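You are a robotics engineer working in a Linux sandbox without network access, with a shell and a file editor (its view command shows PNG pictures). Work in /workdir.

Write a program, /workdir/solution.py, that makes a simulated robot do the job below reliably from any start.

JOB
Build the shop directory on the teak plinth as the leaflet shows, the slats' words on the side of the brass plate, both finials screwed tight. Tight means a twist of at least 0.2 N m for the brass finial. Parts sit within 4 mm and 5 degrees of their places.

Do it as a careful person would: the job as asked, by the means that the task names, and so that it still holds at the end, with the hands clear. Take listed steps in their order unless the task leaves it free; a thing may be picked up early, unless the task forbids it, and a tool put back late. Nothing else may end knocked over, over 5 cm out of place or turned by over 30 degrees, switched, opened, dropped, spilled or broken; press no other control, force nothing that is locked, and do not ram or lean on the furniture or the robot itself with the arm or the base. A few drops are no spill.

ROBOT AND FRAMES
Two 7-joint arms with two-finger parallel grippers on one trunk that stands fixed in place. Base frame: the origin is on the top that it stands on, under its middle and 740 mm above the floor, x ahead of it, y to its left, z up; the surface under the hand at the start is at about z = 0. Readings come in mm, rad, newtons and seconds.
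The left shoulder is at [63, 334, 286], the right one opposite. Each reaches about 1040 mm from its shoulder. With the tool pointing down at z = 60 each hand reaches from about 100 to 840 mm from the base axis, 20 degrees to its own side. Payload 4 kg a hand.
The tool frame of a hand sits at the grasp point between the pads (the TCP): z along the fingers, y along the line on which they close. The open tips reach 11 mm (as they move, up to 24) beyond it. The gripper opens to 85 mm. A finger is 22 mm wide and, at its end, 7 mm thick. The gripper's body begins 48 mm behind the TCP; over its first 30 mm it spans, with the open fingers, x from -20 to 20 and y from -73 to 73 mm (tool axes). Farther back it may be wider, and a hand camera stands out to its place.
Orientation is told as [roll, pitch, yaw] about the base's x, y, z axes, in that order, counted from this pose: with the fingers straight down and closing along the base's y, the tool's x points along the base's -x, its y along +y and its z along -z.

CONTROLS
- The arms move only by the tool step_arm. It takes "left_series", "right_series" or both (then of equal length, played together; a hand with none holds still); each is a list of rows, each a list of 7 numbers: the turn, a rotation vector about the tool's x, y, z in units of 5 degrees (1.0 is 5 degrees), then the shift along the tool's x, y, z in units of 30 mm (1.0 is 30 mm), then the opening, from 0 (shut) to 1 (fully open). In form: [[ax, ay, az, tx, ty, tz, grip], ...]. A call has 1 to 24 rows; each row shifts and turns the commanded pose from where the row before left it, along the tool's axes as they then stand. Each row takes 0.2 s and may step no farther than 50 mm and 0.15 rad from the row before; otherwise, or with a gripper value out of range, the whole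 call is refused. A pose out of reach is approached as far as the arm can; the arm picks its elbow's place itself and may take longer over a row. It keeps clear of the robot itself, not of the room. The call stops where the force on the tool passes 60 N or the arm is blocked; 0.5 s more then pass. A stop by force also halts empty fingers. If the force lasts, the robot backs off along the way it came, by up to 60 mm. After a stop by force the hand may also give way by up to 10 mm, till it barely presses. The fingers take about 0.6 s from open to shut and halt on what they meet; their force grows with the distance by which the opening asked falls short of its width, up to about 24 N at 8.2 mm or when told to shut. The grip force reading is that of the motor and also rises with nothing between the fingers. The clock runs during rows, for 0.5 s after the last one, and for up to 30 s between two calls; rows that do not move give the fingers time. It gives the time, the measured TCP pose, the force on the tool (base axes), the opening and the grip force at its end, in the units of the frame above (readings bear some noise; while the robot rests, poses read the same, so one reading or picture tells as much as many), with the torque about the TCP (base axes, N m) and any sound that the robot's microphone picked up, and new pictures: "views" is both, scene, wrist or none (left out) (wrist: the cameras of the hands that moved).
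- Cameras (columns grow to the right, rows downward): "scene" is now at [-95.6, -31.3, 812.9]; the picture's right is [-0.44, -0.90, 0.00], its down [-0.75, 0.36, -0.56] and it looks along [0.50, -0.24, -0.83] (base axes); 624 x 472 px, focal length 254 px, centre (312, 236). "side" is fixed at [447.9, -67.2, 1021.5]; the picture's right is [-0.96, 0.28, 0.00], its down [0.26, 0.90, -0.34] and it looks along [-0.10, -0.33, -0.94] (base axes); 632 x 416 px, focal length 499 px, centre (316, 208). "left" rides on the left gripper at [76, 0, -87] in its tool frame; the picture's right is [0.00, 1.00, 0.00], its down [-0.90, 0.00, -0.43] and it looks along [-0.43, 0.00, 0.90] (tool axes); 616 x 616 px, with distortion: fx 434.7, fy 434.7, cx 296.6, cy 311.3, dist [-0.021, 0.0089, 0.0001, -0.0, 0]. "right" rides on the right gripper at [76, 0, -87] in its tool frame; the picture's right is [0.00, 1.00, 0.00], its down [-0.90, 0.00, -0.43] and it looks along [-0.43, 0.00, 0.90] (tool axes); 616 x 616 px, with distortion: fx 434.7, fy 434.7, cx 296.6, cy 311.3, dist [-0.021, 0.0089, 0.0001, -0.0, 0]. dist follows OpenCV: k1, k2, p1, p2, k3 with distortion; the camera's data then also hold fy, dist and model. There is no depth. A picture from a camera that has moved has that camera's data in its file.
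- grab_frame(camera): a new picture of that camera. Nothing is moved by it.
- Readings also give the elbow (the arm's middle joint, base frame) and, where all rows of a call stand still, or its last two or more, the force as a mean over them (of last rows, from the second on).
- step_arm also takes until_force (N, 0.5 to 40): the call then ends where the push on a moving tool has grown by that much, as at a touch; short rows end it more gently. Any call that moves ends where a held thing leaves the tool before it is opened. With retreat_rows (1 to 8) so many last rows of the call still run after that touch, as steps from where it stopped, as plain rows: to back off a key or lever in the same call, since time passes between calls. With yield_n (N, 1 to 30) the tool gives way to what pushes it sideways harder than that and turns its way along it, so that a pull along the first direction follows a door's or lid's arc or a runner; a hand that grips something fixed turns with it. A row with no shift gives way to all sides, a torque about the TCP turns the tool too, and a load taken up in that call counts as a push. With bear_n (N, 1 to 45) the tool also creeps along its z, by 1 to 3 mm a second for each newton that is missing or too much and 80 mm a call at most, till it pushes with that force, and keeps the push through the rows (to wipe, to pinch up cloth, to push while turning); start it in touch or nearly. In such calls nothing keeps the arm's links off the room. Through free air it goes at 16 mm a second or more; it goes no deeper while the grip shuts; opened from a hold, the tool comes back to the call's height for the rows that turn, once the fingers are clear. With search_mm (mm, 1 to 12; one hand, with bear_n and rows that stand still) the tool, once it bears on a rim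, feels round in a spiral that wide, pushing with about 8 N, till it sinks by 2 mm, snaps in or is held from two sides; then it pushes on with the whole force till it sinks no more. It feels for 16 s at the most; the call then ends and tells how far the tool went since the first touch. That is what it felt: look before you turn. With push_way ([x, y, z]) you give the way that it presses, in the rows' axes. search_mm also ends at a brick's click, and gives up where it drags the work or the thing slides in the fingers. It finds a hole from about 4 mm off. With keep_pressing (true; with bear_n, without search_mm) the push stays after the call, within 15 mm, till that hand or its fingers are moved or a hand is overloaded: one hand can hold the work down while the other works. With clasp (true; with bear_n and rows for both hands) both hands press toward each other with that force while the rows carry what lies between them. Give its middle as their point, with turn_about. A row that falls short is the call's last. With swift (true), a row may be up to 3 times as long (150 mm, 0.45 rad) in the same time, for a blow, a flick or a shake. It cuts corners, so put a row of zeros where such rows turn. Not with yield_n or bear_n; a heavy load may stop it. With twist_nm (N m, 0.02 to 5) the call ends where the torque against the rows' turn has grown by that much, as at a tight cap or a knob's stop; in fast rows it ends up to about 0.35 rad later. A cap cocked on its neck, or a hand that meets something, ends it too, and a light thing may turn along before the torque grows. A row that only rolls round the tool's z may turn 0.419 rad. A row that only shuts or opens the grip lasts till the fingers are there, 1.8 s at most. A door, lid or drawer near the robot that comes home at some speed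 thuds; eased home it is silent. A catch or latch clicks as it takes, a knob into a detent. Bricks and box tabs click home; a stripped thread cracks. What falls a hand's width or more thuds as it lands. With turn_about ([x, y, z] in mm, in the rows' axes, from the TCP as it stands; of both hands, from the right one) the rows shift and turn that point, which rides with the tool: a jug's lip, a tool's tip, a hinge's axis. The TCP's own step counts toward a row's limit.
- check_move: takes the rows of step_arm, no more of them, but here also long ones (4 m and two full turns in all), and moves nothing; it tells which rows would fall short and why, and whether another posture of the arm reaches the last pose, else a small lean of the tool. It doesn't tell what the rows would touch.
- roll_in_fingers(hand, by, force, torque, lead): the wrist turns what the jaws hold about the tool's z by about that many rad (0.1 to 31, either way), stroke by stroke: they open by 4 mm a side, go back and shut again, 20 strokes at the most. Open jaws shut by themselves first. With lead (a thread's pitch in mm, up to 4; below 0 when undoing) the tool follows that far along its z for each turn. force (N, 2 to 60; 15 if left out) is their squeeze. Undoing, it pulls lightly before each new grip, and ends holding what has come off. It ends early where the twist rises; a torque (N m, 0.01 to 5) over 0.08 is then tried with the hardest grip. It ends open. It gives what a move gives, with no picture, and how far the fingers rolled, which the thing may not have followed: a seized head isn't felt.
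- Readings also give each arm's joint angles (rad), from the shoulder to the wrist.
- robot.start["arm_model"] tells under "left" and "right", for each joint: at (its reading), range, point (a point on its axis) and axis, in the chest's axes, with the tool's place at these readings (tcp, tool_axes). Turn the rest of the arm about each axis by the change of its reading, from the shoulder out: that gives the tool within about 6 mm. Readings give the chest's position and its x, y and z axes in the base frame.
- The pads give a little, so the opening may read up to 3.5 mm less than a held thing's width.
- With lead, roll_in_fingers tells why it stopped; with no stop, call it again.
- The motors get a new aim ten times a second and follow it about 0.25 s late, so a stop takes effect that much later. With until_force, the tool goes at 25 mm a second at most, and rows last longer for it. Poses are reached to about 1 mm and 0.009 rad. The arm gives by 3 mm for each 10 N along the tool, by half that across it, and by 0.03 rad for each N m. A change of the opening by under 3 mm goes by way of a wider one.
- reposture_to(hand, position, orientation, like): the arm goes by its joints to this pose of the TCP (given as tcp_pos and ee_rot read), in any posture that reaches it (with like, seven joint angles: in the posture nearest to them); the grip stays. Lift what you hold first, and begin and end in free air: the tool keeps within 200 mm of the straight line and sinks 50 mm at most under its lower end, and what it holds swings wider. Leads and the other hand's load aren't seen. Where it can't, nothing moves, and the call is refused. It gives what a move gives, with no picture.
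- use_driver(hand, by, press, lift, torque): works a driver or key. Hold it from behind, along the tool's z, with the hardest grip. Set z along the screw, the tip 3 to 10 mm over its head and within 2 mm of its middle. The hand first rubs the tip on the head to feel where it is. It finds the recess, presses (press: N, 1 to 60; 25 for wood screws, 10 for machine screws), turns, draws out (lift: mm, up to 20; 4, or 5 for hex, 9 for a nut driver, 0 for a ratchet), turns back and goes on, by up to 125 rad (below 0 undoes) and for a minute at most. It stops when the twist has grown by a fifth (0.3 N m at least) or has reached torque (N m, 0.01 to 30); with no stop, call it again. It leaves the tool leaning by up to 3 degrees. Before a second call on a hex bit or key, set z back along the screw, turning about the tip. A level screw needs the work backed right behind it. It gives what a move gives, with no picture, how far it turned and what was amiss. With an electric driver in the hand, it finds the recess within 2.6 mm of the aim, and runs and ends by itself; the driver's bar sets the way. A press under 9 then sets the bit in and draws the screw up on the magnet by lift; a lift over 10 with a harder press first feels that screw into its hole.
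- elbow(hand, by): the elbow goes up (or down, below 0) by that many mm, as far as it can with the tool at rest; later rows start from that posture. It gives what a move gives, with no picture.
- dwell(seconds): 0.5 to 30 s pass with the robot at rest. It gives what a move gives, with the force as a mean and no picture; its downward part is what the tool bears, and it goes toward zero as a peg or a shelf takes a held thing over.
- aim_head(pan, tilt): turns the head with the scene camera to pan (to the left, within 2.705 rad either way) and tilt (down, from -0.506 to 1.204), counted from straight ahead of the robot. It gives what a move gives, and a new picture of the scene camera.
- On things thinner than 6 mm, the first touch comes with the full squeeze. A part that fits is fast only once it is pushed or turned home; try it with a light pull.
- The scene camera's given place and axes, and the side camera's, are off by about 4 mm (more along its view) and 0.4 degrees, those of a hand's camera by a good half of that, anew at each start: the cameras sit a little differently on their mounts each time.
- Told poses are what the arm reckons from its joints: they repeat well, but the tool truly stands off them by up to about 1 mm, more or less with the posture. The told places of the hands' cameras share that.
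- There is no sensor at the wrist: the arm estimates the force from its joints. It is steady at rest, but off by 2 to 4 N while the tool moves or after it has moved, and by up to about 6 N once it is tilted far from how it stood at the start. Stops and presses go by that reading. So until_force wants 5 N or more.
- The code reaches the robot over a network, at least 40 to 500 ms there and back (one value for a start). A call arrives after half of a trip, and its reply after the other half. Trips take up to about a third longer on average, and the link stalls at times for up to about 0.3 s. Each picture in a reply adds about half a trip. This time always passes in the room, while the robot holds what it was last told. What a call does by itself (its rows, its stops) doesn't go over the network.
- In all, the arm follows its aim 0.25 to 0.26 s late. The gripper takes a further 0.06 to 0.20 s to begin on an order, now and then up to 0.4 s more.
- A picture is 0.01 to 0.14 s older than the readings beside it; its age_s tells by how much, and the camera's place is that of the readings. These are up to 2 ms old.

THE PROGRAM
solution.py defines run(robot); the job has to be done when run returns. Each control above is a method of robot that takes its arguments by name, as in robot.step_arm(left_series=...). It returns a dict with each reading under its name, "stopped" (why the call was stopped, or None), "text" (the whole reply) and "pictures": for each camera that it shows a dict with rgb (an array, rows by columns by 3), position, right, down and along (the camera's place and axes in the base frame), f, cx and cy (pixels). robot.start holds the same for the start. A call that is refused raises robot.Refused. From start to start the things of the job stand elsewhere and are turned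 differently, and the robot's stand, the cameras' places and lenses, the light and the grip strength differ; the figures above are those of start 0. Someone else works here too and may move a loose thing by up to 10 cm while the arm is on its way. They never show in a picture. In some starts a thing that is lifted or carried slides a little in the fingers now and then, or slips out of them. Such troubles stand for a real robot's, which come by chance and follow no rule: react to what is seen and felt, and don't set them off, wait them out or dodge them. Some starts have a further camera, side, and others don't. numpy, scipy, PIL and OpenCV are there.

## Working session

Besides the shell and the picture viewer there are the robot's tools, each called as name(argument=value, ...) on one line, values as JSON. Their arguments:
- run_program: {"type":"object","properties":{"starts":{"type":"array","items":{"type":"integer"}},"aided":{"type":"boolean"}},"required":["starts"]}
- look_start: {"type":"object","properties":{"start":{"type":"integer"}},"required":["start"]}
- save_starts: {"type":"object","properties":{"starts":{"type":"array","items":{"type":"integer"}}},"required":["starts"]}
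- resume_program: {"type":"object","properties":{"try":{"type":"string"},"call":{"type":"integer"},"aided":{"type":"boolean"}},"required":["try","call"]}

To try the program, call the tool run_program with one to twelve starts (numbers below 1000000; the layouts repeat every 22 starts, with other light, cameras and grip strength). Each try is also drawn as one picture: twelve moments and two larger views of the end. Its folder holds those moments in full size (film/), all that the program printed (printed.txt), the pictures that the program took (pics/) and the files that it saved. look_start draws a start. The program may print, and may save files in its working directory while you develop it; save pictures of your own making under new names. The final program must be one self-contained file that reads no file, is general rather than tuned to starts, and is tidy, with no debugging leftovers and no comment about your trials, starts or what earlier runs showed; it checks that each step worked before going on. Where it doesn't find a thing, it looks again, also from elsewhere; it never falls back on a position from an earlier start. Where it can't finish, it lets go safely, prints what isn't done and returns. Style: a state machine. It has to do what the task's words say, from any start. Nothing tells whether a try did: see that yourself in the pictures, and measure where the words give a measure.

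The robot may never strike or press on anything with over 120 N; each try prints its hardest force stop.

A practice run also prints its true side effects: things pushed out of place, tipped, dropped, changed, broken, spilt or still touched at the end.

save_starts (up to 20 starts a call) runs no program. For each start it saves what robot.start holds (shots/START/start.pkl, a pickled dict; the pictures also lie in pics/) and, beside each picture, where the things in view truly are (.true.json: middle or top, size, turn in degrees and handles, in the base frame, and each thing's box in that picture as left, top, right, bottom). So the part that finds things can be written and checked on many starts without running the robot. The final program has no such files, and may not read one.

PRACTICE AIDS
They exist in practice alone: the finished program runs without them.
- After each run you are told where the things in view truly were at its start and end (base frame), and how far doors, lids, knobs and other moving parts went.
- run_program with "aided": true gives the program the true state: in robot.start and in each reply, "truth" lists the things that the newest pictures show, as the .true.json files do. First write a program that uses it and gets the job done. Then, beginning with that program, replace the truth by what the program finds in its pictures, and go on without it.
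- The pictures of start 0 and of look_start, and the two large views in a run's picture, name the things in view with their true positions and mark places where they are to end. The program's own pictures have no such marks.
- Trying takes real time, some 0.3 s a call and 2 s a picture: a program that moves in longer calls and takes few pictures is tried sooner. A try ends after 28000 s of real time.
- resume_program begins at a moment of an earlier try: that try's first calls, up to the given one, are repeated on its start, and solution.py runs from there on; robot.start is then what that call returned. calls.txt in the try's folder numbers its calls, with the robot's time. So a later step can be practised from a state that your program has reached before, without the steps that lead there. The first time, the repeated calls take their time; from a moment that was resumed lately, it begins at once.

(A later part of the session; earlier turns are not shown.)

```bash
cd /workdir && cat src/a_geom.py && cat ed.py build.sh lg.sh mkres.py
```

```text
import contextlib
import copy
import enum
import functools
import itertools
import math

import cv2
import numpy as np
from scipy.ndimage import maximum_filter1d
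from scipy.spatial.distance import cdist
from scipy.spatial.transform import Rotation

# ---------------------------------------------------------------- geometry

UP = np.array([0.0, 0.0, 1.0])
TOOL_DOWN = np.diag([-1.0, 1.0, -1.0])


def vec(*values):
    return np.array(values, float)


def norm(v):
    return float(np.linalg.norm(v))


def unit(v):
    return np.asarray(v, float) / norm(v)


def wrap(angle, period=2 * math.pi):
    return (angle + period / 2) % period - period / 2


def heading(v):
    return math.atan2(v[1], v[0])


def direction(yaw):
    return vec(math.cos(yaw), math.sin(yaw), 0)


def at_height(point, z):
    return vec(point[0], point[1], z)


def angle_between(a, b):
    return math.acos(max(-1.0, min(1.0, float(np.dot(a, b)) / (norm(a) * norm(b)))))


def hexagons(spacing, rings):
    """The origin and rings of evenly spaced level points around it, the nearest first."""
    steps = [(a, b) for a, b in itertools.product(range(-rings, rings + 1), repeat=2) if abs(a + b) <= rings]
    points = [spacing * (a * direction(0) + b * direction(math.pi / 3)) for a, b in steps]
    return sorted(points, key=lambda point: (round(norm(point), 3), heading(point)))


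def turn(rotvec):
    return cv2.Rodrigues(np.array(rotvec, float))[0]


def turn_onto(a, b):
    """The smallest turn that lays the direction a along b."""
    axis = np.cross(a, b)
    if norm(axis) < 1e-6:
        axis = np.cross(a, np.roll(a, 1) * [1, 2, 3])
    return turn(unit(axis) * angle_between(a, b))


def rotvec_of(matrix):
    return Rotation.from_matrix(matrix).as_rotvec()


class Pose:
    """A rigid frame: origin p in mm and axes R as columns."""

    def __init__(self, p=(0, 0, 0), R=None):
        self.p = np.array(p, float)
        self.R = np.eye(3) if R is None else np.array(R, float)

    @staticmethod
    def upright(p, yaw):
        return Pose(p, turn(UP * yaw))

    def __matmul__(self, other):
        if isinstance(other, Pose):
            return Pose(self.p + self.R @ other.p, self.R @ other.R)
        return np.asarray(other, float) @ self.R.T + self.p

    def inverse(self):
        return Pose(-self.R.T @ self.p, self.R.T)

    def shifted(self, by):
        return Pose(self.p + by, self.R)

    def nudged(self, step):
        """Moved by a shift (mm) and a rotation vector, both along its own axes."""
        return self @ Pose(step[:3], turn(step[3:]))

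    def turned(self, rotvec, about):
        """Turned by a rotation vector about a point, both in the parent frame."""
        R = turn(rotvec)
        return Pose(about + R @ (self.p - about), R @ self.R)

    def toward(self, other, share):
        return Pose(self.p + share * (other.p - self.p), turn(share * rotvec_of(other.R @ self.R.T)) @ self.R)

    def backed(self, by):
        """Drawn back along its own z."""
        return self.shifted(-by * self.R[:, 2])

    def angle_to(self, other):
        return math.acos(max(-1.0, min(1.0, (np.sum(self.R * other.R) - 1) / 2)))

    @property
    def top(self):
        """The one of its six axis directions that points most nearly up."""
        axis = np.abs(self.R[2]).argmax()
        return np.eye(3)[axis] * np.sign(self.R[2, axis])

    @property
    def tilt(self):
        return angle_between(self.R @ self.top, UP)

    def levelled(self):
        return Pose(self.p, turn_onto(self.R @ self.top, UP) @ self.R)

    @property
    def yaw(self):
        return heading(self.R[:, 0])

    @property
    def lean(self):
        """For a tool: how far its fingers point from straight down."""
        return angle_between(self.R[:, 2], -UP)


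def tool_down(p, side, lean=0.0):
    """A tool pose with the fingers down and the camera toward the heading side.

    A positive lean swings the wrist away from the camera, which then looks more steeply down.
    """
    return Pose(p, turn(UP * (side + math.pi)) @ TOOL_DOWN @ turn([0, lean, 0]))

def sub(f,a,b,n=1):
    f='src/'+[x for x in __import__('os').listdir('src') if x.startswith(f)][0] if len(f)==1 else f
    s=open(f).read()
    assert s.count(a)>=1,(f,'missing',a[:60])
    assert n==0 or s.count(a)==n,(f,'count',s.count(a),a[:60])
    open(f,'w').write(s.replace(a,b))
def between(f,a,b,new):
    f='src/'+[x for x in __import__('os').listdir('src') if x.startswith(f)][0] if len(f)==1 else f
    s=open(f).read();assert s.count(a)==1,(f,s.count(a),a);i=s.index(a);j=s.index(b,i+1) if b else len(s)
    open(f,'w').write(s[:i]+new+s[j:])
# usage: build.sh [extra files...]
cat src/*.py dbg.py "$@" > solution.py; python -m py_compile solution.py
# usage: lg.sh RUN FROM_CALL TO_CALL
python - "$@" <<'P'
import sys,re,glob
f=sorted(glob.glob('runs/%s*'%sys.argv[1]))[0];a,b=int(sys.argv[2]),int(sys.argv[3]);n=0;no=0
for l in open(f+'/log.txt'):
    m=re.match(r'== \w+ call (\d+)',l)
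    if m: n=int(m.group(1))
    if a<=n<b:
        if l.startswith('   no '):
            no+=1
            if no>1: continue
            l=re.sub(r'nothing was moved|would fall short','',l)
        else:
            if no>1: print('   (%d no)'%no)
            no=0
        if l.startswith('   el ') and len(sys.argv)<5: continue
        if l.startswith('   STOP') and 'changed by as much' in l or l.startswith('== CHOOSE'): continue
        print(l.rstrip()[:175])
P
# usage: mkres.py RUN CALL -> resume.py holding the last snapshot at or before CALL
from dev import *
import base64
d=[d for d in snaps(sys.argv[1]) if d['n']<=int(sys.argv[2])][-1]
open('resume.py','w').write('RESUME=%r\n'%base64.b64encode(zlib.compress(pickle.dumps(d))).decode());print(R(sys.argv[1]),'call',d['n'],d['state'],d['part'])
```

```bash
cd /workdir && cat src/h_work.py
```

```text
# ---------------------------------------------------------------- looking and handling

PARKS = {"left": (-50, 150, 470), "right": (-45, 430, 380)}
SURVEY_BEARINGS = {"left": (-65,), "right": (60, 22, -16, -55, -95)}
TABLE_MIDDLE, TABLE_RADIUS = vec(280, -330, 0), 680.0
APPROACH, LIFT, LEEWAY, RUN_UP = 60.0, 40.0, 40.0, 24.0
MOST_LEAN = math.radians(55)


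def viewpoint(point, side, slant, distance):
    """The tool's pose that shows a point from a side; with a negative slant the hand is on the point's side of it."""
    tool = tool_down((0, 0, 0), side + math.pi * (slant < 0), CAMERA_TILT - slant - 0.1)
    eye = point + distance * (math.sin(abs(slant)) * direction(side) + math.cos(slant) * UP)
    return tool.shifted(eye - tool @ CAMERA_MOUNT.p)


def approach_opening(part, grasp, pose):
    return part.width(grasp) + (18 if pose.tilt < 0.05 else 26)


def loose_grasps(part, relief):
    """All grasps across the part as it lies that leave the hand room, each with a cost and the part's pose."""
    long = np.eye(3)[part.size.argmax()]
    offsets = (0, -20, 20, -42, 42, -56, 56, -66, 66) if part.size.max() > 100 else (0,)
    for pose, axis, sign in itertools.product(part.guises(part.pose), np.flatnonzero(part.size < 50), (1, -1)):
        across, down = sign * np.eye(3)[axis], -pose.R[2]
        if abs(across @ down) > 0.75:
            continue
        for lean, offset, depth in itertools.product((0, -0.35, 0.35, -0.66, 0.66, -0.91, 0.91), offsets, (10, 4, 0)):
            along = turn(across * lean) @ unit(down - across * (across @ down))
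            grasp = Pose(long * offset, np.column_stack([np.cross(across, along), across, along]))
            grasp = grasp.backed(tip_reach(part.width(grasp)) - depth)
            rise = max(0.0, 0.8 - relief.hand_gap(pose @ grasp, part.width(grasp))) / (along @ down)
            grasp = grasp.backed(rise)
            x, _, z = (grasp.inverse() @ part.bulk).T
            bitten = tip_reach(part.width(grasp)) - z[np.abs(x) < 18].min(initial=100)
            fouls = (z < -44) & (np.abs(x) < 26) | (z < -76) & (x > -57) & (x < 104)
            if (rise < 9 and bitten > 3.5 and not fouls.any() and (pose @ grasp).lean < MOST_LEAN
                    and relief.hand_gap(pose @ grasp, approach_opening(part, grasp, pose)) > 0.3
                    and relief.hand_gap((pose @ grasp).backed(APPROACH), FULL_OPENING) > 0):
                yield abs(offset) + 60 * abs(lean) + 3 * (10 - depth + rise), pose, grasp


class Workplace:
    """The two arms at the table, and what they know of it."""

    def __init__(self, robot):
        self.robot = robot
        self.left, self.right = self.arms = Arm(robot, "left"), Arm(robot, "right")
        self.plinth = Plinth()
        self.rack, self.holder = Thing("slat rack", RACK_SIZE, "pine"), Thing("post holder", HOLDER_SIZE, "pine")
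        self.posts = [Post("first post", -1), Post("second post", 1)]
        self.slats = [Slat(colour) for colour in SLAT_ORDER]
        self.rail = Rail()
        self.finials = [Finial("first finial", -1), Finial("second finial", 1)]
        self.parts = [*self.posts, *self.slats, self.rail, *self.finials]
        self.room = Room([self.plinth, self.rack, self.holder, *self.parts])
        for arm in self.arms:
            parked = self.parking(self.other(arm))
            hand = parked @ box([0, 50], [0], range(0, -310, -40))
            arm.neighbours = np.vstack([TRUNK, self.other(arm).forearm(parked), hand])

    def other(self, arm):
        return self.left if arm is self.right else self.right

    # Travelling

    def station(self, arm, degrees, radius, z, lean=0.0):
        bearing = math.radians(degrees)
        return tool_down(at_height(arm.shoulder + radius * direction(bearing), z), bearing, lean)

    def parking(self, arm):
        return self.station(arm, *PARKS[arm.side])

    def straighten(self, arm):
        arm.straighten(not arm.load and self.room.relief().gap(arm.pose @ hand_points(round(arm.opening)), 12.5) > 15)

    def go(self, arm, goal):
        """Takes a hand to a pose, over all that stands in the way. Returns whether there was such a way."""
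        self.straighten(arm)
        relief = self.room.relief(without=[self.left.load, self.right.load])
        for rank in range(3):
            routes = arm.routes(goal, relief)
            if rank < len(routes) and arm.cruise(routes[rank]):
                self.straighten(arm)
                return True
        return False

    def draw_back(self, arm):
        inward = unit(at_height(arm.shoulder - arm.aim.p, 0))
        any(self.go(arm, arm.aim.shifted(80 * turn(UP * yaw) @ inward + UP * rise))
            for rise in (80, 0) for yaw in (0, 1, -1, math.pi))

    def start_afresh(self, arm):
        """Takes a hand to its parking place; if no way leads there, by the joints from above all things."""
        park = self.parking(arm)
        if not self.go(arm, park) and not arm.load and self.go(arm, Pose(at_height(arm.aim.p, 380), arm.aim.R)):
            arm.reposture(park, arm.posture(park, np.zeros(7)))

    def travel(self, arm, goal):
        """Takes a hand to a pose, if need be by a detour."""
        for remedy in (self.draw_back, self.start_afresh):
            if self.go(arm, goal):
                return
            remedy(arm)
        if not self.go(arm, goal):
            raise Trouble(f"the {arm.side} arm finds no way to {np.round(goal.p)}")

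    def park(self, arm):
        if norm(arm.pose.p - self.parking(arm).p) > 20:
            self.travel(arm, self.parking(arm))

    def make_way_for(self, arm):
        self.park(self.other(arm))

    def nearer_arms(self, point):
        tool = tool_down(at_height(point, max(point[2], 40)), heading(point - self.right.shoulder))
        return [self.right, self.left] if self.right.reaches(tool, 1) or point[1] < -350 else [self.left, self.right]

    # Looking

    def survey(self):
        """Views of the whole table from high up."""
        views = []
        for arm in self.arms:
            pictures = []
            if arm.mount is not None:
                self.make_way_for(arm)
            arm.set_opening(FULL_OPENING)
            for degrees in SURVEY_BEARINGS[arm.side]:
                if self.go(arm, self.station(arm, degrees, 340, 450, 0.6)):
                    pictures.append(arm.picture())
            if arm.mount is None:
                arm.calibrate(pictures)
            views += [arm.look(picture) for picture in pictures]
            self.park(arm)
        for view in views:
            self.room.absorb(view)
        self.room.outline_table()
        return views

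    def look_at(self, thing, point, side, slant, distance, suits):
        """A view of a point from as nearly the given side, slant and distance as can be had, or None.

        suits tells whether a line from the point to the camera will do.
        """
        relief, sights, hand = self.room.relief(), self.room.relief(without=[thing]), hand_points(85)
        arms, refusals = self.nearer_arms(point), 0
        options = itertools.product((0, 1), np.arange(-9, 9) * 0.35, (slant, slant - 0.2, -min(slant, 0.5)),
                                    (1, 1.25, 1.6))
        for index, aside, tip, scale in sorted(options, key=lambda o: (
                3 * o[0] + abs(o[1]) + 0.5 * (o[2] != slant) + 0.3 * (o[2] < 0) + 1.5 * o[3])):
            arm, tool = arms[index], viewpoint(point, side + aside, tip, scale * distance)
            eye = tool @ CAMERA_MOUNT.p
            if (suits(eye - point) and arm.reaches(tool, 0.5) and arm.leeway(tool) > LEEWAY and refusals < 12
                    and relief.gap(tool @ hand, 17.5) > 20 and sights.in_sight(point, eye)):
                self.make_way_for(arm)
                arm.set_opening(FULL_OPENING)
                if self.go(arm, tool):
                    view = arm.look()
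                    self.room.absorb(view)
                    return view
                refusals += 1
        return None

    def close_views(self, thing, pose, aside):
        """Up to two views of a thing, from well apart as seen along its length, turned aside from the usual ones."""
        point, views = thing.focus(pose), []
        along = at_height(pose.R[:, thing.size.argmax()], 0) * (thing.size.max() > 100)
        across = np.eye(3) - np.outer(along, along)

        def suits(sight):
            return all(angle_between(across @ sight, across @ (view.camera.p - point)) > 0.45 for view in views)

        for side, slant, distance in thing.viewing(pose, heading(point - self.nearer_arms(point)[0].shoulder)):
            views += filter(None, [self.look_at(thing, point, side + aside, slant, distance, suits)])
        return views

    def best_fit(self, views, thing, guess):
        """The merit and the pose of the best fit at a guess or, failing that, around it."""
        fits = [thing.refine(views, guess)]
        if fits[0][0] < thing.sure or norm(fits[0][1].p - guess.p) > 12:
            fits += [thing.refine(views, seed) for seed in candidates(views, thing, guess.p, 170, self.room)[:4]]
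        return max((fit for fit in fits if not self.room.taken(thing, fit[1])), key=lambda fit: fit[0],
                   default=(0.0, guess))

    def sight(self, thing, guess):
        """Looks closely for a thing near a guess. Returns the views that showed it, or None."""
        for aside in (0, 0.5, -0.5):
            views = self.close_views(thing, guess, aside)
            merit, pose = self.best_fit(views, thing, guess) if views else (0.0, guess)
            as_viewed = norm(thing.focus(pose) - thing.focus(guess)) < 50 and abs(pose.top[2]) == abs(guess.top[2])
            if merit > thing.sure and as_viewed:
                thing.adopt(pose)
                self.room.explain(thing)
                return views
            if merit < 0.6 * thing.sure:
                break
            guess = pose
        return None

    def locate(self, thing, *guesses):
        """Finds a thing where it is expected, or else anywhere on the table. Returns the views that showed it."""
        def surveyed():
            yield from candidates(self.survey(), thing, TABLE_MIDDLE, TABLE_RADIUS, self.room)[:4]

        for guess in itertools.chain(filter(None, [*guesses, thing.pose]), surveyed()):
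            views = self.sight(thing, guess)
            if views:
                return views
        raise Trouble(f"the {thing.name} is nowhere to be seen")

    def store_of(self, part):
        return {Post: self.holder, Slat: self.rack}.get(type(part))

    def take_stock(self, but=None):
        """Surveys the table and notes roughly where each loose thing is."""
        views = self.survey()
        things = [self.rack, self.holder, *(part for part in self.parts if not part.fitted and part is not but)]
        for thing in things:
            thing.pose = None
        for thing in things if self.plinth.pose else [self.plinth, *things]:
            store = self.store_of(thing)
            area = (store.pose.p, store.size.max() / 2) if store and store.pose else (TABLE_MIDDLE, TABLE_RADIUS)
            for pose in (candidates(views, thing, *area, self.room, thing.rests[:1])
                         or candidates(views, thing, TABLE_MIDDLE, TABLE_RADIUS, self.room))[:1]:
                thing.adopt(pose, self.plinth.pose)
                self.room.explain(thing)

    # Planning

    def fitting_grasps(self, part, pose, relief, spare):
        """The grasps with which the right hand could take the part from a pose to its home, the best first."""
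        arm, plans = self.right, []
        for rank, grasp in enumerate(part.grasps if pose.R[2, 2] > 0.985 else []):
            tool = pose @ grasp
            if (all(arm.reaches(way, spare) and arm.leeway(way) > spare * LEEWAY
                    for way in (tool, tool.backed(APPROACH), tool.shifted(UP * LIFT)))
                    and relief.hand_gap(tool, approach_opening(part, grasp, pose)) > 0.3
                    and relief.hand_gap(tool.backed(APPROACH), FULL_OPENING) > 0):
                ends = [(home, self.plinth.pose @ home @ grasp) for home in part.homes()]
                rolls = [(abs(arm.roll(end) - part.best_roll), home) for home, end in ends if arm.reaches(end)]
                for roll, home in sorted(rolls, key=lambda entry: entry[0])[:1]:
                    plans.append((part.grasp_cost(rank) + 0.2 * (roll + abs(arm.roll(tool))), grasp, home))
        return [(grasp, home) for _, grasp, home in sorted(plans, key=lambda plan: plan[0])]

    def plan_fitting(self, part):
        """A grasp and a home pose for fitting the part straight from where it is, or None."""
        self.make_way_for(self.right)
        for grasp, home in self.fitting_grasps(part, part.pose, self.room.relief(without=[part]), 0)[:6]:
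            tool, end = part.pose @ grasp, self.plinth.pose @ home @ grasp
            if self.right.allows_tour([tool.backed(APPROACH), tool, tool.shifted(UP * LIFT)],
                                      [Pose(at_height(end.p, max(end.p[2] + 40, 260)), end.R), end]):
                return grasp, home
        return None

    def resting_places(self, arm, part, grasp, ups, relief, start):
        """Where an arm could set down a part that it has by a grasp, with one of the ups pointing up.

        The places with ample room to spare come first.
        """
        attitudes = [turn_onto(up, UP) for up in ups if Pose(R=turn_onto(up, UP) @ grasp.R).lean < MOST_LEAN]
        spots = sorted(self.room.open_spots(relief), key=lambda spot: (
            0.3 * norm(spot[0] - start) + 0.2 * norm(spot[0] - self.plinth.pose.p) - 2 * min(spot[1], 110)))
        for spare, (spot, _), attitude in itertools.product((1, 0.5), spots, attitudes):
            margin = 25 * spare
            lowest = (part.resting(spot, 0, attitude) @ grasp @ hand_points(round(part.width(grasp))))[:, 2].min()
            poses = [part.resting(spot, k * math.pi / 8, attitude, max(0.0, 1 - lowest)) for k in range(16)]
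            poses = [pose for pose in poses if relief.gap(pose @ part.bulk, margin) > -1]
            for pose in sorted(poses, key=lambda pose: abs(arm.roll(pose @ grasp))):
                tool = pose @ grasp
                if (all(arm.reaches(way, spare) and arm.leeway(way) > spare * LEEWAY
                        and relief.gap(way @ hand_points(opening), margin) > -1
                        for way, opening in ((tool, 50), (tool.backed(APPROACH), 85)))
                        and (pose.R[2, 2] < 0.99 or self.fitting_grasps(part, pose, relief, spare))):
                    yield pose
                    break

    def picks(self, part, relief):
        """The ways in which either arm could pick the part up, the easiest first."""
        options = [(cost + 12 * abs(arm.roll(pose @ grasp)) + 80 * rank
                    + 2 * max(0, 60 - arm.leeway(pose @ grasp)), arm, pose, grasp)
                   for cost, pose, grasp in loose_grasps(part, relief)
                   for rank, arm in enumerate(self.nearer_arms(pose.p))
                   if arm.reaches(pose @ grasp) and arm.reaches((pose @ grasp).backed(APPROACH))]
        return [option[1:] for option in sorted(options, key=lambda option: option[0])]

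    @staticmethod
    def setting_down(tool):
        return [tool.shifted(UP * LIFT), tool, tool.backed(APPROACH)]

    def can_pick(self, arm, tool, *then):
        self.make_way_for(arm)
        return arm.allows_tour([tool.backed(APPROACH), tool, tool.shifted(UP * LIFT)], *then)

    # Handling

    def pick(self, arm, part, grasp):
        """Takes a last look from above the part, takes hold of it and lifts it."""
        self.make_way_for(arm)
        arm.set_opening(FULL_OPENING)
        self.travel(arm, (part.pose @ grasp).backed(APPROACH))
        views = [arm.look()]
        pose = part.polish(views, part.pose) if part.pose.tilt < 0.05 else part.pose
        if norm(pose.p - part.pose.p) > 6 or likeness(views, part, pose) < 0.12:
            raise Trouble(f"the {part.name} is no longer where it was")
        part.pose = pose
        arm.set_opening(approach_opening(part, grasp, pose))
        arm.move((pose @ grasp).backed(30))
        if arm.push(pose @ grasp, force=14, stride=5) > 3:
            raise Trouble(f"the fingers met something on their way to the {part.name}")
        arm.close_on(part, grasp)
        part.handled = True
        self.room.vacate(part)
        arm.move(arm.aim.shifted(UP * LIFT), stride=10)

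    def put_down(self, arm, pose):
        part, tool = arm.load, arm.carrying(pose)
        self.travel(arm, tool.shifted(UP * 20))
        arm.push(tool.shifted(-UP), force=12)
        arm.let_go()
        arm.move(arm.aim.backed(APPROACH), stride=12)
        part.pose = part.resting(pose.p, 0, Pose(R=pose.R).levelled().R)

    def set_aside(self, arm):
        """Puts down what an arm holds: upright if it can, else as it is held, and at worst right where it is."""
        part, grasp = arm.load, arm.held.inverse()
        relief = self.room.relief(without=[part])
        for up in (UP, part.pose.top):
            for pose in itertools.islice(self.resting_places(arm, part, grasp, [up], relief, arm.pose.p), 8):
                if arm.allows_tour(self.setting_down(pose @ grasp)):
                    return self.put_down(arm, pose)
        arm.push(Pose(at_height(arm.aim.p, 20), arm.aim.R), force=8)
        arm.let_go()
        arm.move(arm.aim.backed(APPROACH), stride=12)

    def relay(self, part, ups):
        """Moves a part with one hand so that one of the ups points up. Returns whether there was a way."""
        relief, start, refusals = self.room.relief(without=[part]), part.pose, 0
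        for arm, pose, grasp in self.picks(part, relief):
            places = (place for place in self.resting_places(arm, part, grasp, ups, relief, start.p)
                      if norm(place.p - start.p) > 60 or place.R[2] @ start.R[2] < 0.99)
            for place in itertools.islice(places, 4):
                if refusals > 40 or not self.can_pick(arm, pose @ grasp):
                    refusals += 1
                    break
                if self.can_pick(arm, pose @ grasp, self.setting_down(place @ grasp)):
                    part.pose = pose
                    self.pick(arm, part, grasp)
                    self.put_down(arm, place)
                    return True
                refusals += 1
        return False

    def shoves(self, part):
        """The ways to push a long part along its length until an end can be grasped: finger pose and shift."""
        start, relief = part.pose, self.room.relief(without=[part])
        channel = self.room.relief(without=[part, self.rack])
        along = unit(at_height(start.R[:, part.size.argmax()], 0))
        floor = RACK_FLOOR if self.rack.pose and self.rack.contains(start.p) else 0.0
        for distance, way in itertools.product((40, 80), (along, -along)):
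            extent, shift = part.bulk @ start.R.T @ way, (distance + RUN_UP - 11) * way
            ahead = start.p + np.outer(extent.max() + np.linspace(10, distance + 10, 9), way)
            moved = copy.copy(part)
            moved.pose = start.shifted(distance * way)
            if not (self.room.could_rest(channel, ahead, 0).all() and channel.gap(ahead, 5) > 0
                    and self.picks(moved, relief)):
                continue
            for aside, side, lean in itertools.product((0, 2.5, -2.5), (0, math.pi), (0, 0.4)):
                tip = start.p + (extent.min() - RUN_UP) * way + aside * np.cross(UP, way)
                tool = tool_down(tip, heading(way) + side, -lean * math.cos(side)).backed(tip_reach(0))
                tool = tool.shifted(UP * (max(start.p[2] - 4, floor + 2.5) - (tool @ hand_points(0))[:, 2].min()))
                if (min(relief.hand_gap(tool.backed(back), 0) for back in (0, APPROACH)) > 0.3
                        and all(channel.hand_gap(tool.shifted(t * shift), 0) > 0.3 for t in np.linspace(0, 1, 12))):
                    yield tool, shift

    def nudge(self, part):
        """Pushes a part that lies hemmed in to where it can be grasped. Returns whether there was a way."""
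        options = [(arm, tool, shift) for tool, shift in self.shoves(part) for arm in self.arms
                   if arm.reaches(tool) and arm.reaches(tool.shifted(shift))]
        options.sort(key=lambda option: norm(option[2]) - min(LEEWAY, option[0].leeway(option[1])))
        for arm, tool, shift in options[:12]:
            self.make_way_for(arm)
            end = tool.shifted(shift)
            if arm.allows_tour([tool.backed(APPROACH), tool, end, end.backed(APPROACH)]):
                arm.set_opening(0)
                self.travel(arm, tool.backed(APPROACH))
                arm.move(tool, stride=5, until_force=12)
                short = arm.push(end, force=8)
                part.pose = part.pose.shifted((norm(shift) - short - RUN_UP + 11) * unit(shift))
                loose = arm.aim.shifted(-5 * unit(shift))
                arm.move(loose, loose.backed(APPROACH), stride=10)
                return True
        return False

    def meetings(self, giver, taker, gives, takes, slat, relief):
        """Poses in the air at which both arms could hold a slat, their hands forming a V."""
        attitude = turn_onto(-unit(gives.R[:, 2] + takes.R[:, 2]), UP)
        options = []
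        for place, yaw in itertools.product(box(range(160, 460, 40), range(-260, 60, 40), (110, 170, 230)), range(24)):
            pose = Pose(place, turn(UP * yaw * math.pi / 12) @ attitude)
            hands = (giver, pose @ gives), (taker, pose @ takes)
            apart = unit(giver.wrist(pose @ gives) - taker.wrist(pose @ takes)) @ unit(giver.shoulder - taker.shoulder)
            if apart > 0.5 and relief.gap(pose @ slat.bulk, 25) > 30 and all(
                    arm.reaches(way, 1) and relief.gap(way @ hand_points(50), 25) > 20
                    for arm, tool in hands for way in (tool, tool.backed(APPROACH))):
                rolls = max(abs(arm.roll(tool)) for arm, tool in hands)
                options.append((rolls - 2 * apart + place[2] / 200 + norm(place - slat.pose.p) / 400, pose))
        return [pose for _, pose in sorted(options, key=lambda option: option[0])]

    def hand_over(self, slat):
        """Stands up a slat that lies on a face, by passing it from hand to hand. Returns whether there was a way."""
        relief = self.room.relief(without=[slat])
        picks = [(arm, grasp) for arm, _, grasp in self.picks(slat, relief)
                 if abs(grasp.R[2, 1]) > 0.9 and abs(grasp.R[1, 2]) > 0.9 and grasp.p[0] * grasp.R[0, 0] > 30]
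        for giver, gives in picks[:12]:
            taker = self.other(giver)
            takes = tool_down((-46 * np.sign(gives.p[0]), 0, 23), math.pi * (gives.p[0] > 0))
            if not self.can_pick(giver, slat.pose @ gives):
                continue
            for meeting in self.meetings(giver, taker, gives, takes, slat, relief)[:30:3]:
                if (self.can_pick(giver, slat.pose @ gives, [meeting @ gives, (meeting @ gives).backed(APPROACH)])
                        and taker.allows_tour([(meeting @ takes).backed(APPROACH), meeting @ takes])):
                    self.pick(giver, slat, gives)
                    self.travel(giver, meeting @ gives)
                    taker.set_opening(46)
                    self.travel(taker, (meeting @ takes).backed(APPROACH))
                    taker.move(meeting @ takes, stride=8, until_force=14)
                    taker.close_on(slat, takes)
                    giver.let_go()
                    giver.move(giver.aim.backed(APPROACH), stride=12)
                    taker.follow([], 1)
                    self.park(giver)
                    self.set_aside(taker)
                    return True
        return False
```

```bash
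cd /workdir && cat src/i_job.py && cat dbg.py
```

```text
# ---------------------------------------------------------------- the job

MOST_TROUBLES, MOST_ROUNDS = 8, 16
FINIAL_TORQUE, THREAD_LEAD = 0.3, 1.0


class State(enum.Enum):
    TAKE_STOCK, FIND_PLINTH, CHOOSE, LOCATE, PLAN, REGRASP, FIT, SCREW, RECOVER, LEAVE, DONE = range(11)


class Job(Workplace):
    """The state machine: each state's method does one step and returns the next state."""

    def __init__(self, robot):
        super().__init__(robot)
        self.part = self.plan = None
        self.stock_taken = False
        self.troubles = self.rounds = 0

    def run(self):
        state = State.TAKE_STOCK
        while state is not State.DONE:
            try:
                state = getattr(self, "on_" + state.name.lower())()
            except (Trouble, self.robot.Refused) as trouble:
                print(f"Trouble: {trouble}.")
                self.troubles += 1
                state = State.RECOVER if self.troubles <= MOST_TROUBLES else State.LEAVE

    def on_take_stock(self):
        self.take_stock(but=self.part)
        self.stock_taken = True
        return State.FIND_PLINTH

    def on_find_plinth(self):
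        views = self.locate(self.plinth)
        if not any(part.fitted for part in self.parts):
            front, back = (self.plinth.plate_share(views, side) for side in (-1, 1))
            if abs(front - back) < 0.15:
                raise Trouble("the brass plate does not show")
            if back > front:
                self.plinth.pose = self.plinth.pose @ Pose(R=HALF_TURN)
        self.move_fitted_parts()
        return State.CHOOSE

    def on_choose(self):
        part = next((part for part in self.parts if not part.fitted), None)
        if part is not self.part:
            self.part, self.troubles, self.rounds = part, 0, 0
            if isinstance(part, Slat) and part.pose:
                part.adopt(part.pose, self.plinth.pose)
            if part is self.posts[0] and all(post.pose for post in self.posts):
                part.pose, self.posts[1].pose = sorted((post.pose for post in self.posts),
                                                       key=lambda pose: norm(pose.p - self.right.shoulder))
        return State.LOCATE if part else State.LEAVE

    def on_locate(self):
        self.rounds += 1
        if self.rounds > MOST_ROUNDS:
            return State.LEAVE
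        part, home = self.part, self.plinth.pose @ self.part.home
        by_home = part.pose and 15 < norm(part.pose.p - home.p) and norm((part.pose.p - home.p)[:2]) < 40
        expected = part.pose
        views = self.locate(part, home if by_home else None)
        if expected and self.store_of(part) and not part.handled and norm(part.pose.p - expected.p) > 25:
            return State.TAKE_STOCK
        if part.sits(self.plinth.pose.inverse() @ part.pose):
            part.fitted, part.pose = True, Pose(home.p, part.pose.R)
            print(f"The {part.name} is in place.")
            return State.CHOOSE
        if isinstance(part, Slat):
            part.read &= bool(expected and norm(part.pose.p - expected.p) < 15 and part.pose.angle_to(expected) < 0.3)
            part.read_words(views)
        return State.SCREW if isinstance(part, Finial) and norm(part.pose.p - home.p) < 13 else State.PLAN

    def on_plan(self):
        part = self.part
        self.plan = self.plan_fitting(part)
        if self.plan and isinstance(part, Slat) and not part.read:
            return State.PLAN if self.read_words(part) else State.REGRASP
        return State.FIT if self.plan else State.REGRASP

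    def on_regrasp(self):
        part = self.part
        if not (self.relay(part, [UP]) or isinstance(part, Slat) and self.hand_over(part)
                or self.relay(part, part.halfway_ups) or self.relay(part, [part.pose.top])
                or not isinstance(part, Finial) and self.nudge(part)):
            raise Trouble(f"no hand can get at the {part.name}")
        return State.LOCATE

    def on_fit(self):
        part, (grasp, home) = self.part, self.plan
        self.pick(self.right, part, grasp)
        fit = {Post: self.fit_post, Slat: self.fit_slat, Rail: self.fit_rail, Finial: self.fit_finial}[type(part)]
        return fit(part, home)

    def on_screw(self):
        """Each spell of screwing starts with the wrist wound back, so that the elbow need not swing."""
        arm, finial = self.right, self.part
        place = at_height(finial.pose.p, (self.plinth.pose @ finial.home).p[2] + 16.5)
        tool, stopped = tool_down(place, heading(place - arm.shoulder) + finial.best_roll), None
        if not arm.load:
            self.make_way_for(arm)
            self.travel(arm, tool.backed(APPROACH))
        for _ in range(6):
            if not arm.load:
                arm.set_opening(48)
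                arm.move(tool, stride=8, until_force=14)
                arm.straighten(clear=False)
            arm.load = None
            stopped = arm.roll_screw(FINIAL_TORQUE, THREAD_LEAD)
            if stopped:
                break
        arm.set_opening(48)
        arm.move(arm.aim.backed(APPROACH))
        finial.pose, finial.tight = self.plinth.pose @ finial.home, "torque asked for" in (stopped or "")
        if not finial.tight:
            raise Trouble(f"the {finial.name} did not screw on ({stopped})")
        return State.LOCATE

    def on_recover(self):
        for arm in self.arms:
            self.free_hand(arm)
        return State.FIND_PLINTH if self.stock_taken else State.TAKE_STOCK

    def on_leave(self):
        for step, arm in itertools.product((self.free_hand, self.park), self.arms):
            try:
                step(arm)
            except (Trouble, self.robot.Refused) as trouble:
                print(f"Trouble while leaving: {trouble}.")
        missing = [part.name for part in self.parts if not part.fitted]
        print(f"Not done: {', '.join(missing)}." if missing else "The directory is built.")
        return State.DONE

    # Steps shared by the states

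    def move_fitted_parts(self):
        for part in self.parts:
            if part.fitted:
                part.pose = self.plinth.pose @ part.home

    def free_hand(self, arm):
        """Draws a hand back from whatever it was doing, and puts down what it holds."""
        if arm.load:
            arm.move(arm.aim.shifted(UP * 10), stride=10)
            self.set_aside(arm)
        else:
            arm.set_opening(max(arm.opening + 6, 20))
            if self.room.relief().gap(arm.pose @ hand_points(85), 17.5) < 20:
                arm.move(arm.aim.backed(40), stride=12)

    def read_words(self, slat):
        """Looks at a slat's faces until one shows its words. Returns whether one did."""
        for _ in range(2):
            front = -slat.pose.R[:, 1]
            view = self.look_at(slat, slat.pose.p, heading(front), 0.9, 220, lambda sight: slat.legible(sight, front))
            if view:
                slat.pose = slat.polish([view], slat.pose)
                slat.read_words([view])
            if slat.read or not view:
                break
        return slat.read

    def measure_load(self, views):
        """Corrects how the right hand is believed to hold its load, and leaves the load out of the views."""
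        arm = self.right
        held, share = arm.load.in_hand([view.from_tool() for view in views], arm.held)
        if share < 0.4:
            raise Trouble(f"the {arm.load.name} does not sit in the fingers as it should")
        arm.held = held
        for view in views:
            view.hide(view.tool @ held @ corners(arm.load.size + 2))
        return share

    def measure_socket(self, views, post):
        """The plinth's pose, shifted so that a post's socket is where the right hand's camera shows it."""
        pose, share = fit_edges(views, PLINTH_EDGES, self.plinth.pose, (2, 2, 0, 0, 0, 0.01))
        if share < 0.3:
            raise Trouble("the plinth is no longer where it was")
        self.plinth.pose = pose
        return fit_edges(views, SOCKET_EDGES[self.posts.index(post)], pose, (0.5, 0.5, 0, 0, 0, 0), (3, 2, 2))[0]

    def measure_frame(self, view, part, edges):
        """The plinth's pose, shifted so that a fitted part is where the right hand's camera shows it."""
        expected = self.plinth.pose @ part.home
        seen, share = fit_edges([view], edges, expected, (2, 2, 0.3, 0, 0, 0.003), (8, 5, 3, 2, 2))
        if share < 0.45:
            raise Trouble(f"the {part.name} is no longer where it was")
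        return self.plinth.pose.shifted(seen.p - expected.p)

    def peck(self, touch, underside, misses, depth):
        """Tries the load around the pose where it would just touch, until it sinks in. Returns whether it did."""
        arm = self.right
        for miss in misses:
            arm.steer(touch.shifted(miss + UP * 4), arm.held @ (-UP * underside))
            arm.push(arm.aim.shifted(-UP * (depth + 9)), force=8, stride=1.5)
            if arm.pose.p[2] < touch.p[2] - depth:
                return True
            arm.rise_to(touch.p[2] + 4)
        return False

    def let_go_at_home(self, part, home, clear):
        self.right.let_go()
        part.pose = self.plinth.pose @ home
        self.right.rise_to(clear, stride=15)
        return State.LOCATE

    def fit_post(self, post, home):
        arm = self.right
        for rings in (1, 2, 2):
            hover = arm.carrying(self.plinth.pose @ home).shifted(UP * (SOCKET_DEPTH + 30))
            to_camera, views = unit(at_height(hover.R[:, 0], 0)), []
            self.travel(arm, hover.shifted(-10 * to_camera))
            for shift in (-10, -3, 4):
                arm.move(hover.shifted(shift * to_camera), stride=8)
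                views.append(arm.look())
            self.measure_load(views)
            seat = arm.carrying(self.measure_socket(views, post) @ home).shifted(0.3 * to_camera)
            if (self.peck(seat.shifted(UP * SOCKET_DEPTH), POST_SIZE[2] / 2, hexagons(1.3, rings), 4)
                    and arm.push(Pose(at_height(arm.aim.p, seat.p[2] - 5), arm.aim.R), force=12) < 11):
                return self.let_go_at_home(post, home, seat.p[2] + 72)
            arm.rise_to(hover.p[2])
        raise Trouble(f"the {post.name} does not go into its socket")

    def fit_slat(self, slat, home):
        """Puts the end away from the camera in first and eases that post aside, which makes room for the other."""
        arm = self.right
        side = np.sign(arm.held.inverse().p[0])
        mouth = Pose((0, 0, FRAME_TOP + SLAT_SIZE[2] / 2))
        self.travel(arm, arm.carrying(self.plinth.pose @ mouth.shifted(UP * 32)))
        view = arm.look()
        self.measure_load([view])
        if arm.carrying(self.plinth.pose @ home).lean > 0.2:
            raise Trouble(f"the {slat.name} has swung in the fingers")
        frame = self.measure_frame(view, self.posts[int(side > 0)], POST_TOP_EDGES)

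        def tool(x, z, pitch=0.0):
            first_end = vec(-side * SLAT_SIZE[0] / 2, 0, FRAME_TOP)
            pose = mouth.turned([0, -side * pitch, 0], first_end).shifted(vec(side * x, 0, z))
            return arm.carrying(frame @ pose)

        arm.move(tool(2.5, 26, 0.07), tool(2.5, 4, 0.07), stride=8)
        arm.move(tool(2.5, -5, 0.07), tool(-1.8, -5, 0.07), tool(-1.8, -5), tool(0, -8), stride=2)
        seat = arm.carrying(frame @ home)
        if arm.push(tool(0, -20), force=10) > 3 or arm.push(
                Pose(at_height(seat.p, max(seat.p[2] - 1, 112)), seat.R), force=12, stride=5) > 6:
            arm.rise_to(270)
            raise Trouble(f"the {slat.name} does not go into the grooves")
        return self.let_go_at_home(slat, home, 270)

    def fit_rail(self, rail, home):
        arm = self.right
        for miss in ((0, 0, 0), (0, 0, 0), (0, 0, 0.01), (0, 0, -0.01), (1.2, 0, 0), (-1.2, 0, 0)):
            above = arm.carrying(self.plinth.pose @ home).shifted(UP * (STUD_LENGTH + 20))
            near = self.posts[int((self.plinth.pose.inverse() @ above).R[0, 0] > 0)]
            self.travel(arm, above.shifted(40 * above.R[:, 1]))
            view = arm.look()
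            self.measure_load([view])
            frame = self.measure_frame(view, near, POST_TOP_EDGES)
            seat = arm.carrying(frame.turned(UP * miss[2], frame @ near.home.p).shifted(miss[0] * frame.R[:, 0]) @ home)
            tips = seat.shifted(UP * (STUD_LENGTH + 3))
            arm.move(tips.shifted(UP * 10), tips, stride=10)
            if arm.push(tips.shifted(-UP * 10), force=8, stride=2) < 2:
                if arm.push(seat.shifted(-UP * 3), force=10) < 6:
                    return self.let_go_at_home(rail, home, 290)
            arm.rise_to(above.p[2])
        raise Trouble("the top rail does not go over the studs")

    def fit_finial(self, finial, home):
        """Sets it on its stud, over which it sinks a little before the thread takes.

        A touch on the rail beside the stud tells how far it hangs out of the fingers.
        """
        arm, stud = self.right, Stud()
        expected = self.plinth.pose @ Pose(home.p + UP * (stud.size[2] - FINIAL_SIZE[2]) / 2)
        inward = unit(at_height(self.plinth.pose.p - expected.p, 0))
        for _ in range(2):
            seat = arm.carrying(self.plinth.pose @ home)
            self.travel(arm, seat.shifted(UP * 35 - 25 * seat.R[:, 0]))
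            seen = stud.find([arm.look()], expected)
            if seen is None:
                raise Trouble(f"the stud for the {finial.name} is no longer where it was")
            arm.move(seat.shifted(UP * 35 + 35 * inward), seat.shifted(UP * 15 + 35 * inward), stride=12)
            arm.push(seat.shifted(-UP * 8 + 35 * inward), force=8, stride=1.5)
            hang = arm.pose.p[2] - seat.p[2]
            arm.rise_to(arm.pose.p[2] + 18)
            if not -4 < hang < 12:
                raise Trouble(f"the {finial.name} does not sit in the fingers as it should")
            arm.held = arm.held.shifted(UP * hang)
            tip = arm.carrying(self.plinth.pose @ home).shifted(seen.p - expected.p + UP * stud.size[2])
            arm.move(tip.shifted(UP * 9))
            if self.peck(tip, FINIAL_SIZE[2] / 2, hexagons(1.8, 2), 2):
                return State.SCREW
            arm.rise_to(tip.p[2] + 25)
        raise Trouble(f"the {finial.name} does not go onto its stud")


def run(robot):
    Job(robot).run()

# ======== development harness (not part of the final program)
import pickle,time,traceback,builtins as _b
np.set_printoptions(precision=1,suppress=True,linewidth=200)
_log=open('log.txt','w')
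def log(*a): _b.print(*a,file=_log,flush=True)
def print(*a):
    log('##',SPY.n,*a)
    if not str(a[0]).startswith('The ') or 'built' in str(a[0]): _b.print(SPY.n,*a)
def show(P): return 'None' if P is None else '%s y%.1f t%.1f %s'%(P.p,math.degrees(P.yaw),math.degrees(P.tilt),''.join('%s%s'%('+' if v>0 else '-',c) for v,c in zip(P.top,'xyz') if v))
class Spy:
    def __init__(s,robot):
        s.r=robot;s.start=robot.start;s.Refused=robot.Refused;s.n=0;s.T=[];s.last=robot.start;s.pics=0
    def __getattr__(s,k):
        f=getattr(s.r,k)
        def g(**a):
            s.n+=1
            try: r=f(**a)
            except s.Refused as e: log('   REFUSED',s.n,k,str(e)[:300]);raise
            if k=='check_move':
                if 'would fall short' in r['text']: log('   no',s.n,r['text'][:170])
                return r
            s.last=r if "time_s" in r else s.last
            if k=='grab_frame': s.T=r.get('truth') or []
            else:
                for line in r['text'].split('\n'):
                    if not line.startswith(('time_s','left_','right_','left joints','right joints','chest','head','stopped in row','stops so far','hardest')): log('   TEXT',s.n,line[:160])
                for arm in JOB.arms:
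                    if arm.side+'_series' in a or a.get('hand')==arm.side:
                        e=np.array(r[arm.side+'_elbow']);P=Pose(r[arm.side+'_tcp_pos'],Rotation.from_euler('xyz',r[arm.side+'_ee_rot']).as_matrix()@TOOL_DOWN)
                        w=unit(arm.wrist(P)-arm.shoulder);n=unit(np.cross(UP,w));d=e-arm.shoulder
                        log('   el',s.n,k[:4],arm.side,'tcp',np.round(P.p),'roll%.0f'%math.degrees(arm.roll(P)),'elbow',np.round(e),'swivel %.0f'%math.degrees(math.atan2(d@n,d@np.cross(w,n))),np.round(np.degrees(r[arm.side+'_joint angles'])))
                if r['stopped']: log('   STOP',s.n,r['stopped'][:90])
            return r
        return g
SAVED=[]
def keep(v,**k):
    SAVED.append(dict(jpg=cv2.imencode('.png',v.rgb.astype(np.uint8))[1],cam=(v.camera.p,v.camera.R),tool=(v.tool.p,v.tool.R),focal=v.focal,centre=v.centre,dist=v.dist,table_hue=v.table_hue,n=SPY.n,truth=SPY.T,**k));v.id=len(SAVED)-1
    with open('views.pkl','ab') as f: pickle.dump(SAVED[-1],f)
    SAVED[-1]=None
def trace(cls,name,before=None,after=None):
    f=getattr(cls,name)
    def g(self,*a,**k):
        if before: before(self,*a,**k)
        r=f(self,*a,**k)
        if after: after(r,self,*a,**k)
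        return r
    setattr(cls,name,g)
PP=lambda P:None if P is None else (P.p,P.R)
def _look(v,arm,*a):
    keep(v,side=arm.side,opening=arm.opening,load=arm.load and arm.load.name,held=PP(arm.held),state=JOB.state,part=JOB.part and JOB.part.name,things={t.name:PP(t.pose) for t in JOB.room.things})
    log('   view',v.id,'call',SPY.n,arm.side,arm.pose.p,'lean%.0f roll%.0f'%(math.degrees(arm.pose.lean),math.degrees(arm.roll(arm.pose))))
trace(Arm,'look',after=_look)
def snapshot(job):
    d=dict(things={t.name:(PP(t.pose),getattr(t,'fitted',0),getattr(t,'read',0),getattr(t,'handled',0),getattr(t,'tight',0)) for t in job.room.things},room={k:getattr(job.room,k) for k in('bound','claims','table','air')},
      arms={a.side:dict(mount=PP(a.mount),hue=a.table_hue,grip=a.grip,load=a.load and a.load.name,held=PP(a.held),ho=a.held_opening,aim=PP(a.aim),shoulder=a.shoulder) for a in job.arms},part=job.part and job.part.name,n=SPY.n,state=job.state)
    d['room']['bound']=d['room']['bound'].astype(np.uint16)
    import zlib
    with open('snaps.pkl','ab') as f: pickle.dump(zlib.compress(pickle.dumps(d)),f)
for _s in State:
    if _s.name!='DONE':
        def _st(job,n=_s.name):
            if SPY.last['time_s']>TIME_CAP and n!='LEAVE': raise RuntimeError('time cap')
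            job.state=n;log('== %s call %d t=%.0f cpu=%.0f %s'%(n,SPY.n,SPY.last['time_s'],time.process_time(),job.part.name if job.part else ''))
            if n in('LOCATE','RECOVER','FIND_PLINTH','REGRASP','PLAN'): snapshot(job)
        trace(Job,'on_'+_s.name.lower(),_st)
def _truth(P,th):
    p=P@(UP*11.5) if isinstance(th,Post) else P.p
    t=min([t for t in SPY.T if th.name.split()[-1] in t['name'] and 'holder' not in t['name']],key=lambda t:norm(np.array(t['centre'])-p),default=None)
    return '' if t is None else 'TRUE d%s y%.0f t%s'%(p-t['centre'],t['yaw'],t.get('tilt'))
trace(Workplace,'best_fit',after=lambda r,s,views,t,g:log('  fit',t.name,show(r[1]),'m%.2f'%r[0],'from',show(g),_truth(r[1],t)))
trace(Workplace,'take_stock',after=lambda r,s,**k:[log('  stock',t.name,show(t.pose)) for t in s.room.things])
trace(Workplace,'survey',lambda s:log('  SURVEY'))
trace(Workplace,'pick',lambda s,a,p,g:log('  pick',a.side,p.name,'grasp',g.p,'lean%.0f'%math.degrees((p.pose@g).lean)),lambda r,s,a,p,g:log('  picked',SPY.n,a.opening))
trace(Workplace,'put_down',lambda s,a,P:log('  put',a.side,show(P),'lean%.0f'%math.degrees(a.carrying(P).lean)))
trace(Arm,'push',after=lambda r,a,g,**k:log('   push',SPY.n,a.pose.p,'short %.1f'%r,'F',np.array(SPY.last[a.side+'_contact_force']),_off(a)))
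def _ml(s,v): s._h=s.right.held
trace(Job,'measure_load',_ml,lambda r,s,v:log('   load share %.2f'%r,'d',(s._h.inverse()@s.right.held).p,np.degrees(rotvec_of(s._h.R.T@s.right.held.R))))
trace(Slat,'read_words',after=lambda r,s,v:log('   read',s.name,s.read,show(s.pose)))
trace(Arm,'roll_screw',after=lambda r,a,*k:log('   rolled',SPY.n,a.pose.p,a.opening,np.array(SPY.last['right_wrist_torque'])))
trace(Job,'measure_frame',after=lambda r,s,v,p,e:log('   frame d',s.plinth.pose.R.T@(r.p-s.plinth.pose.p)))
trace(Job,'measure_socket',after=lambda r,s,v,p:log('   plinth',show(s.plinth.pose),'socket d',np.round((s.plinth.pose.inverse()@r).p,2)))
def _peck(s,touch,under,m,d): s._pk=(touch,s.right.held@(-UP*under));log('   peck touch',touch.p)
trace(Job,'peck',_peck,lambda r,s,*a:(log('   pecked',r),setattr(s,'_pk',None)))
def _off(a):
    if getattr(JOB,'_pk',None):
        t,p=JOB._pk;d=(a.pose@p-t@p);c=unit(at_height(t.R[:,0],0));return 'foot cam%.2f side%.2f dz%.1f'%(d@c,d@np.cross(UP,c),d[2])
    return ''
trace(Arm,'steer',after=lambda r,a,g,p:log('   steered',SPY.n,_off(a)))
trace(Stud,'find',after=lambda r,s,v,g:log('   stud',r and (g.inverse()@r).p))
trace(Workplace,'nudge',lambda s,p:log('  NUDGE?'),lambda r,s,p:log('  nudged',r,show(p.pose)))
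trace(Workplace,'draw_back',lambda s,a:log('  DRAW BACK',a.side))
trace(Workplace,'start_afresh',lambda s,a:log('  AFRESH',a.side))
def restore(job,d):
    P=lambda x:None if x is None else Pose(*x)
    by={t.name:t for t in job.room.things}
    for k,(p,f,r,*e) in d['things'].items(): by[k].pose,by[k].fitted,by[k].read,by[k].handled,by[k].tight=P(p),f,r,*(e or (1,0))
    for k,v in d['room'].items(): setattr(job.room,k,v)
    job.room.bound=job.room.bound.astype(np.float32)
    if 'explained' in d['room']: job.room.claims={'old':d['room']['explained']}
    for a in job.arms:
        e=d['arms'][a.side];a.mount,a.table_hue,a.grip,a.load,a.held,a.held_opening,a.aim,a.shoulder=P(e['mount']),e['hue'],e['grip'],by.get(e['load']),P(e['held']),e['ho'],P(e['aim']),e['shoulder']
    job.part=by.get(d['part']);job.stock_taken=True;SPY.n=d['n']
RESUME=None
TIME_CAP=1900
def experiment(job): pass
def run(robot):
    global SPY,JOB
    if RESUME and 'arm_model' not in robot.start: robot.start.update({'arm_model':{s:{'point':[0,[0,0,0]]} for s in('left','right')}})
    SPY=Spy(robot);JOB=Job(SPY);JOB.state=''
    try:
        if RESUME and robot.start['time_s']>0:
            import zlib,base64
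            d=pickle.loads(zlib.decompress(base64.b64decode(RESUME)));restore(JOB,d)
            JOB.on_take_stock=lambda:experiment(JOB) or State[d['state']]
        JOB.run()
    except Exception:
        log(traceback.format_exc());_b.print(traceback.format_exc()[-600:])
    log('END call',SPY.n,'t',SPY.last['time_s'],'cpu',time.process_time())
```

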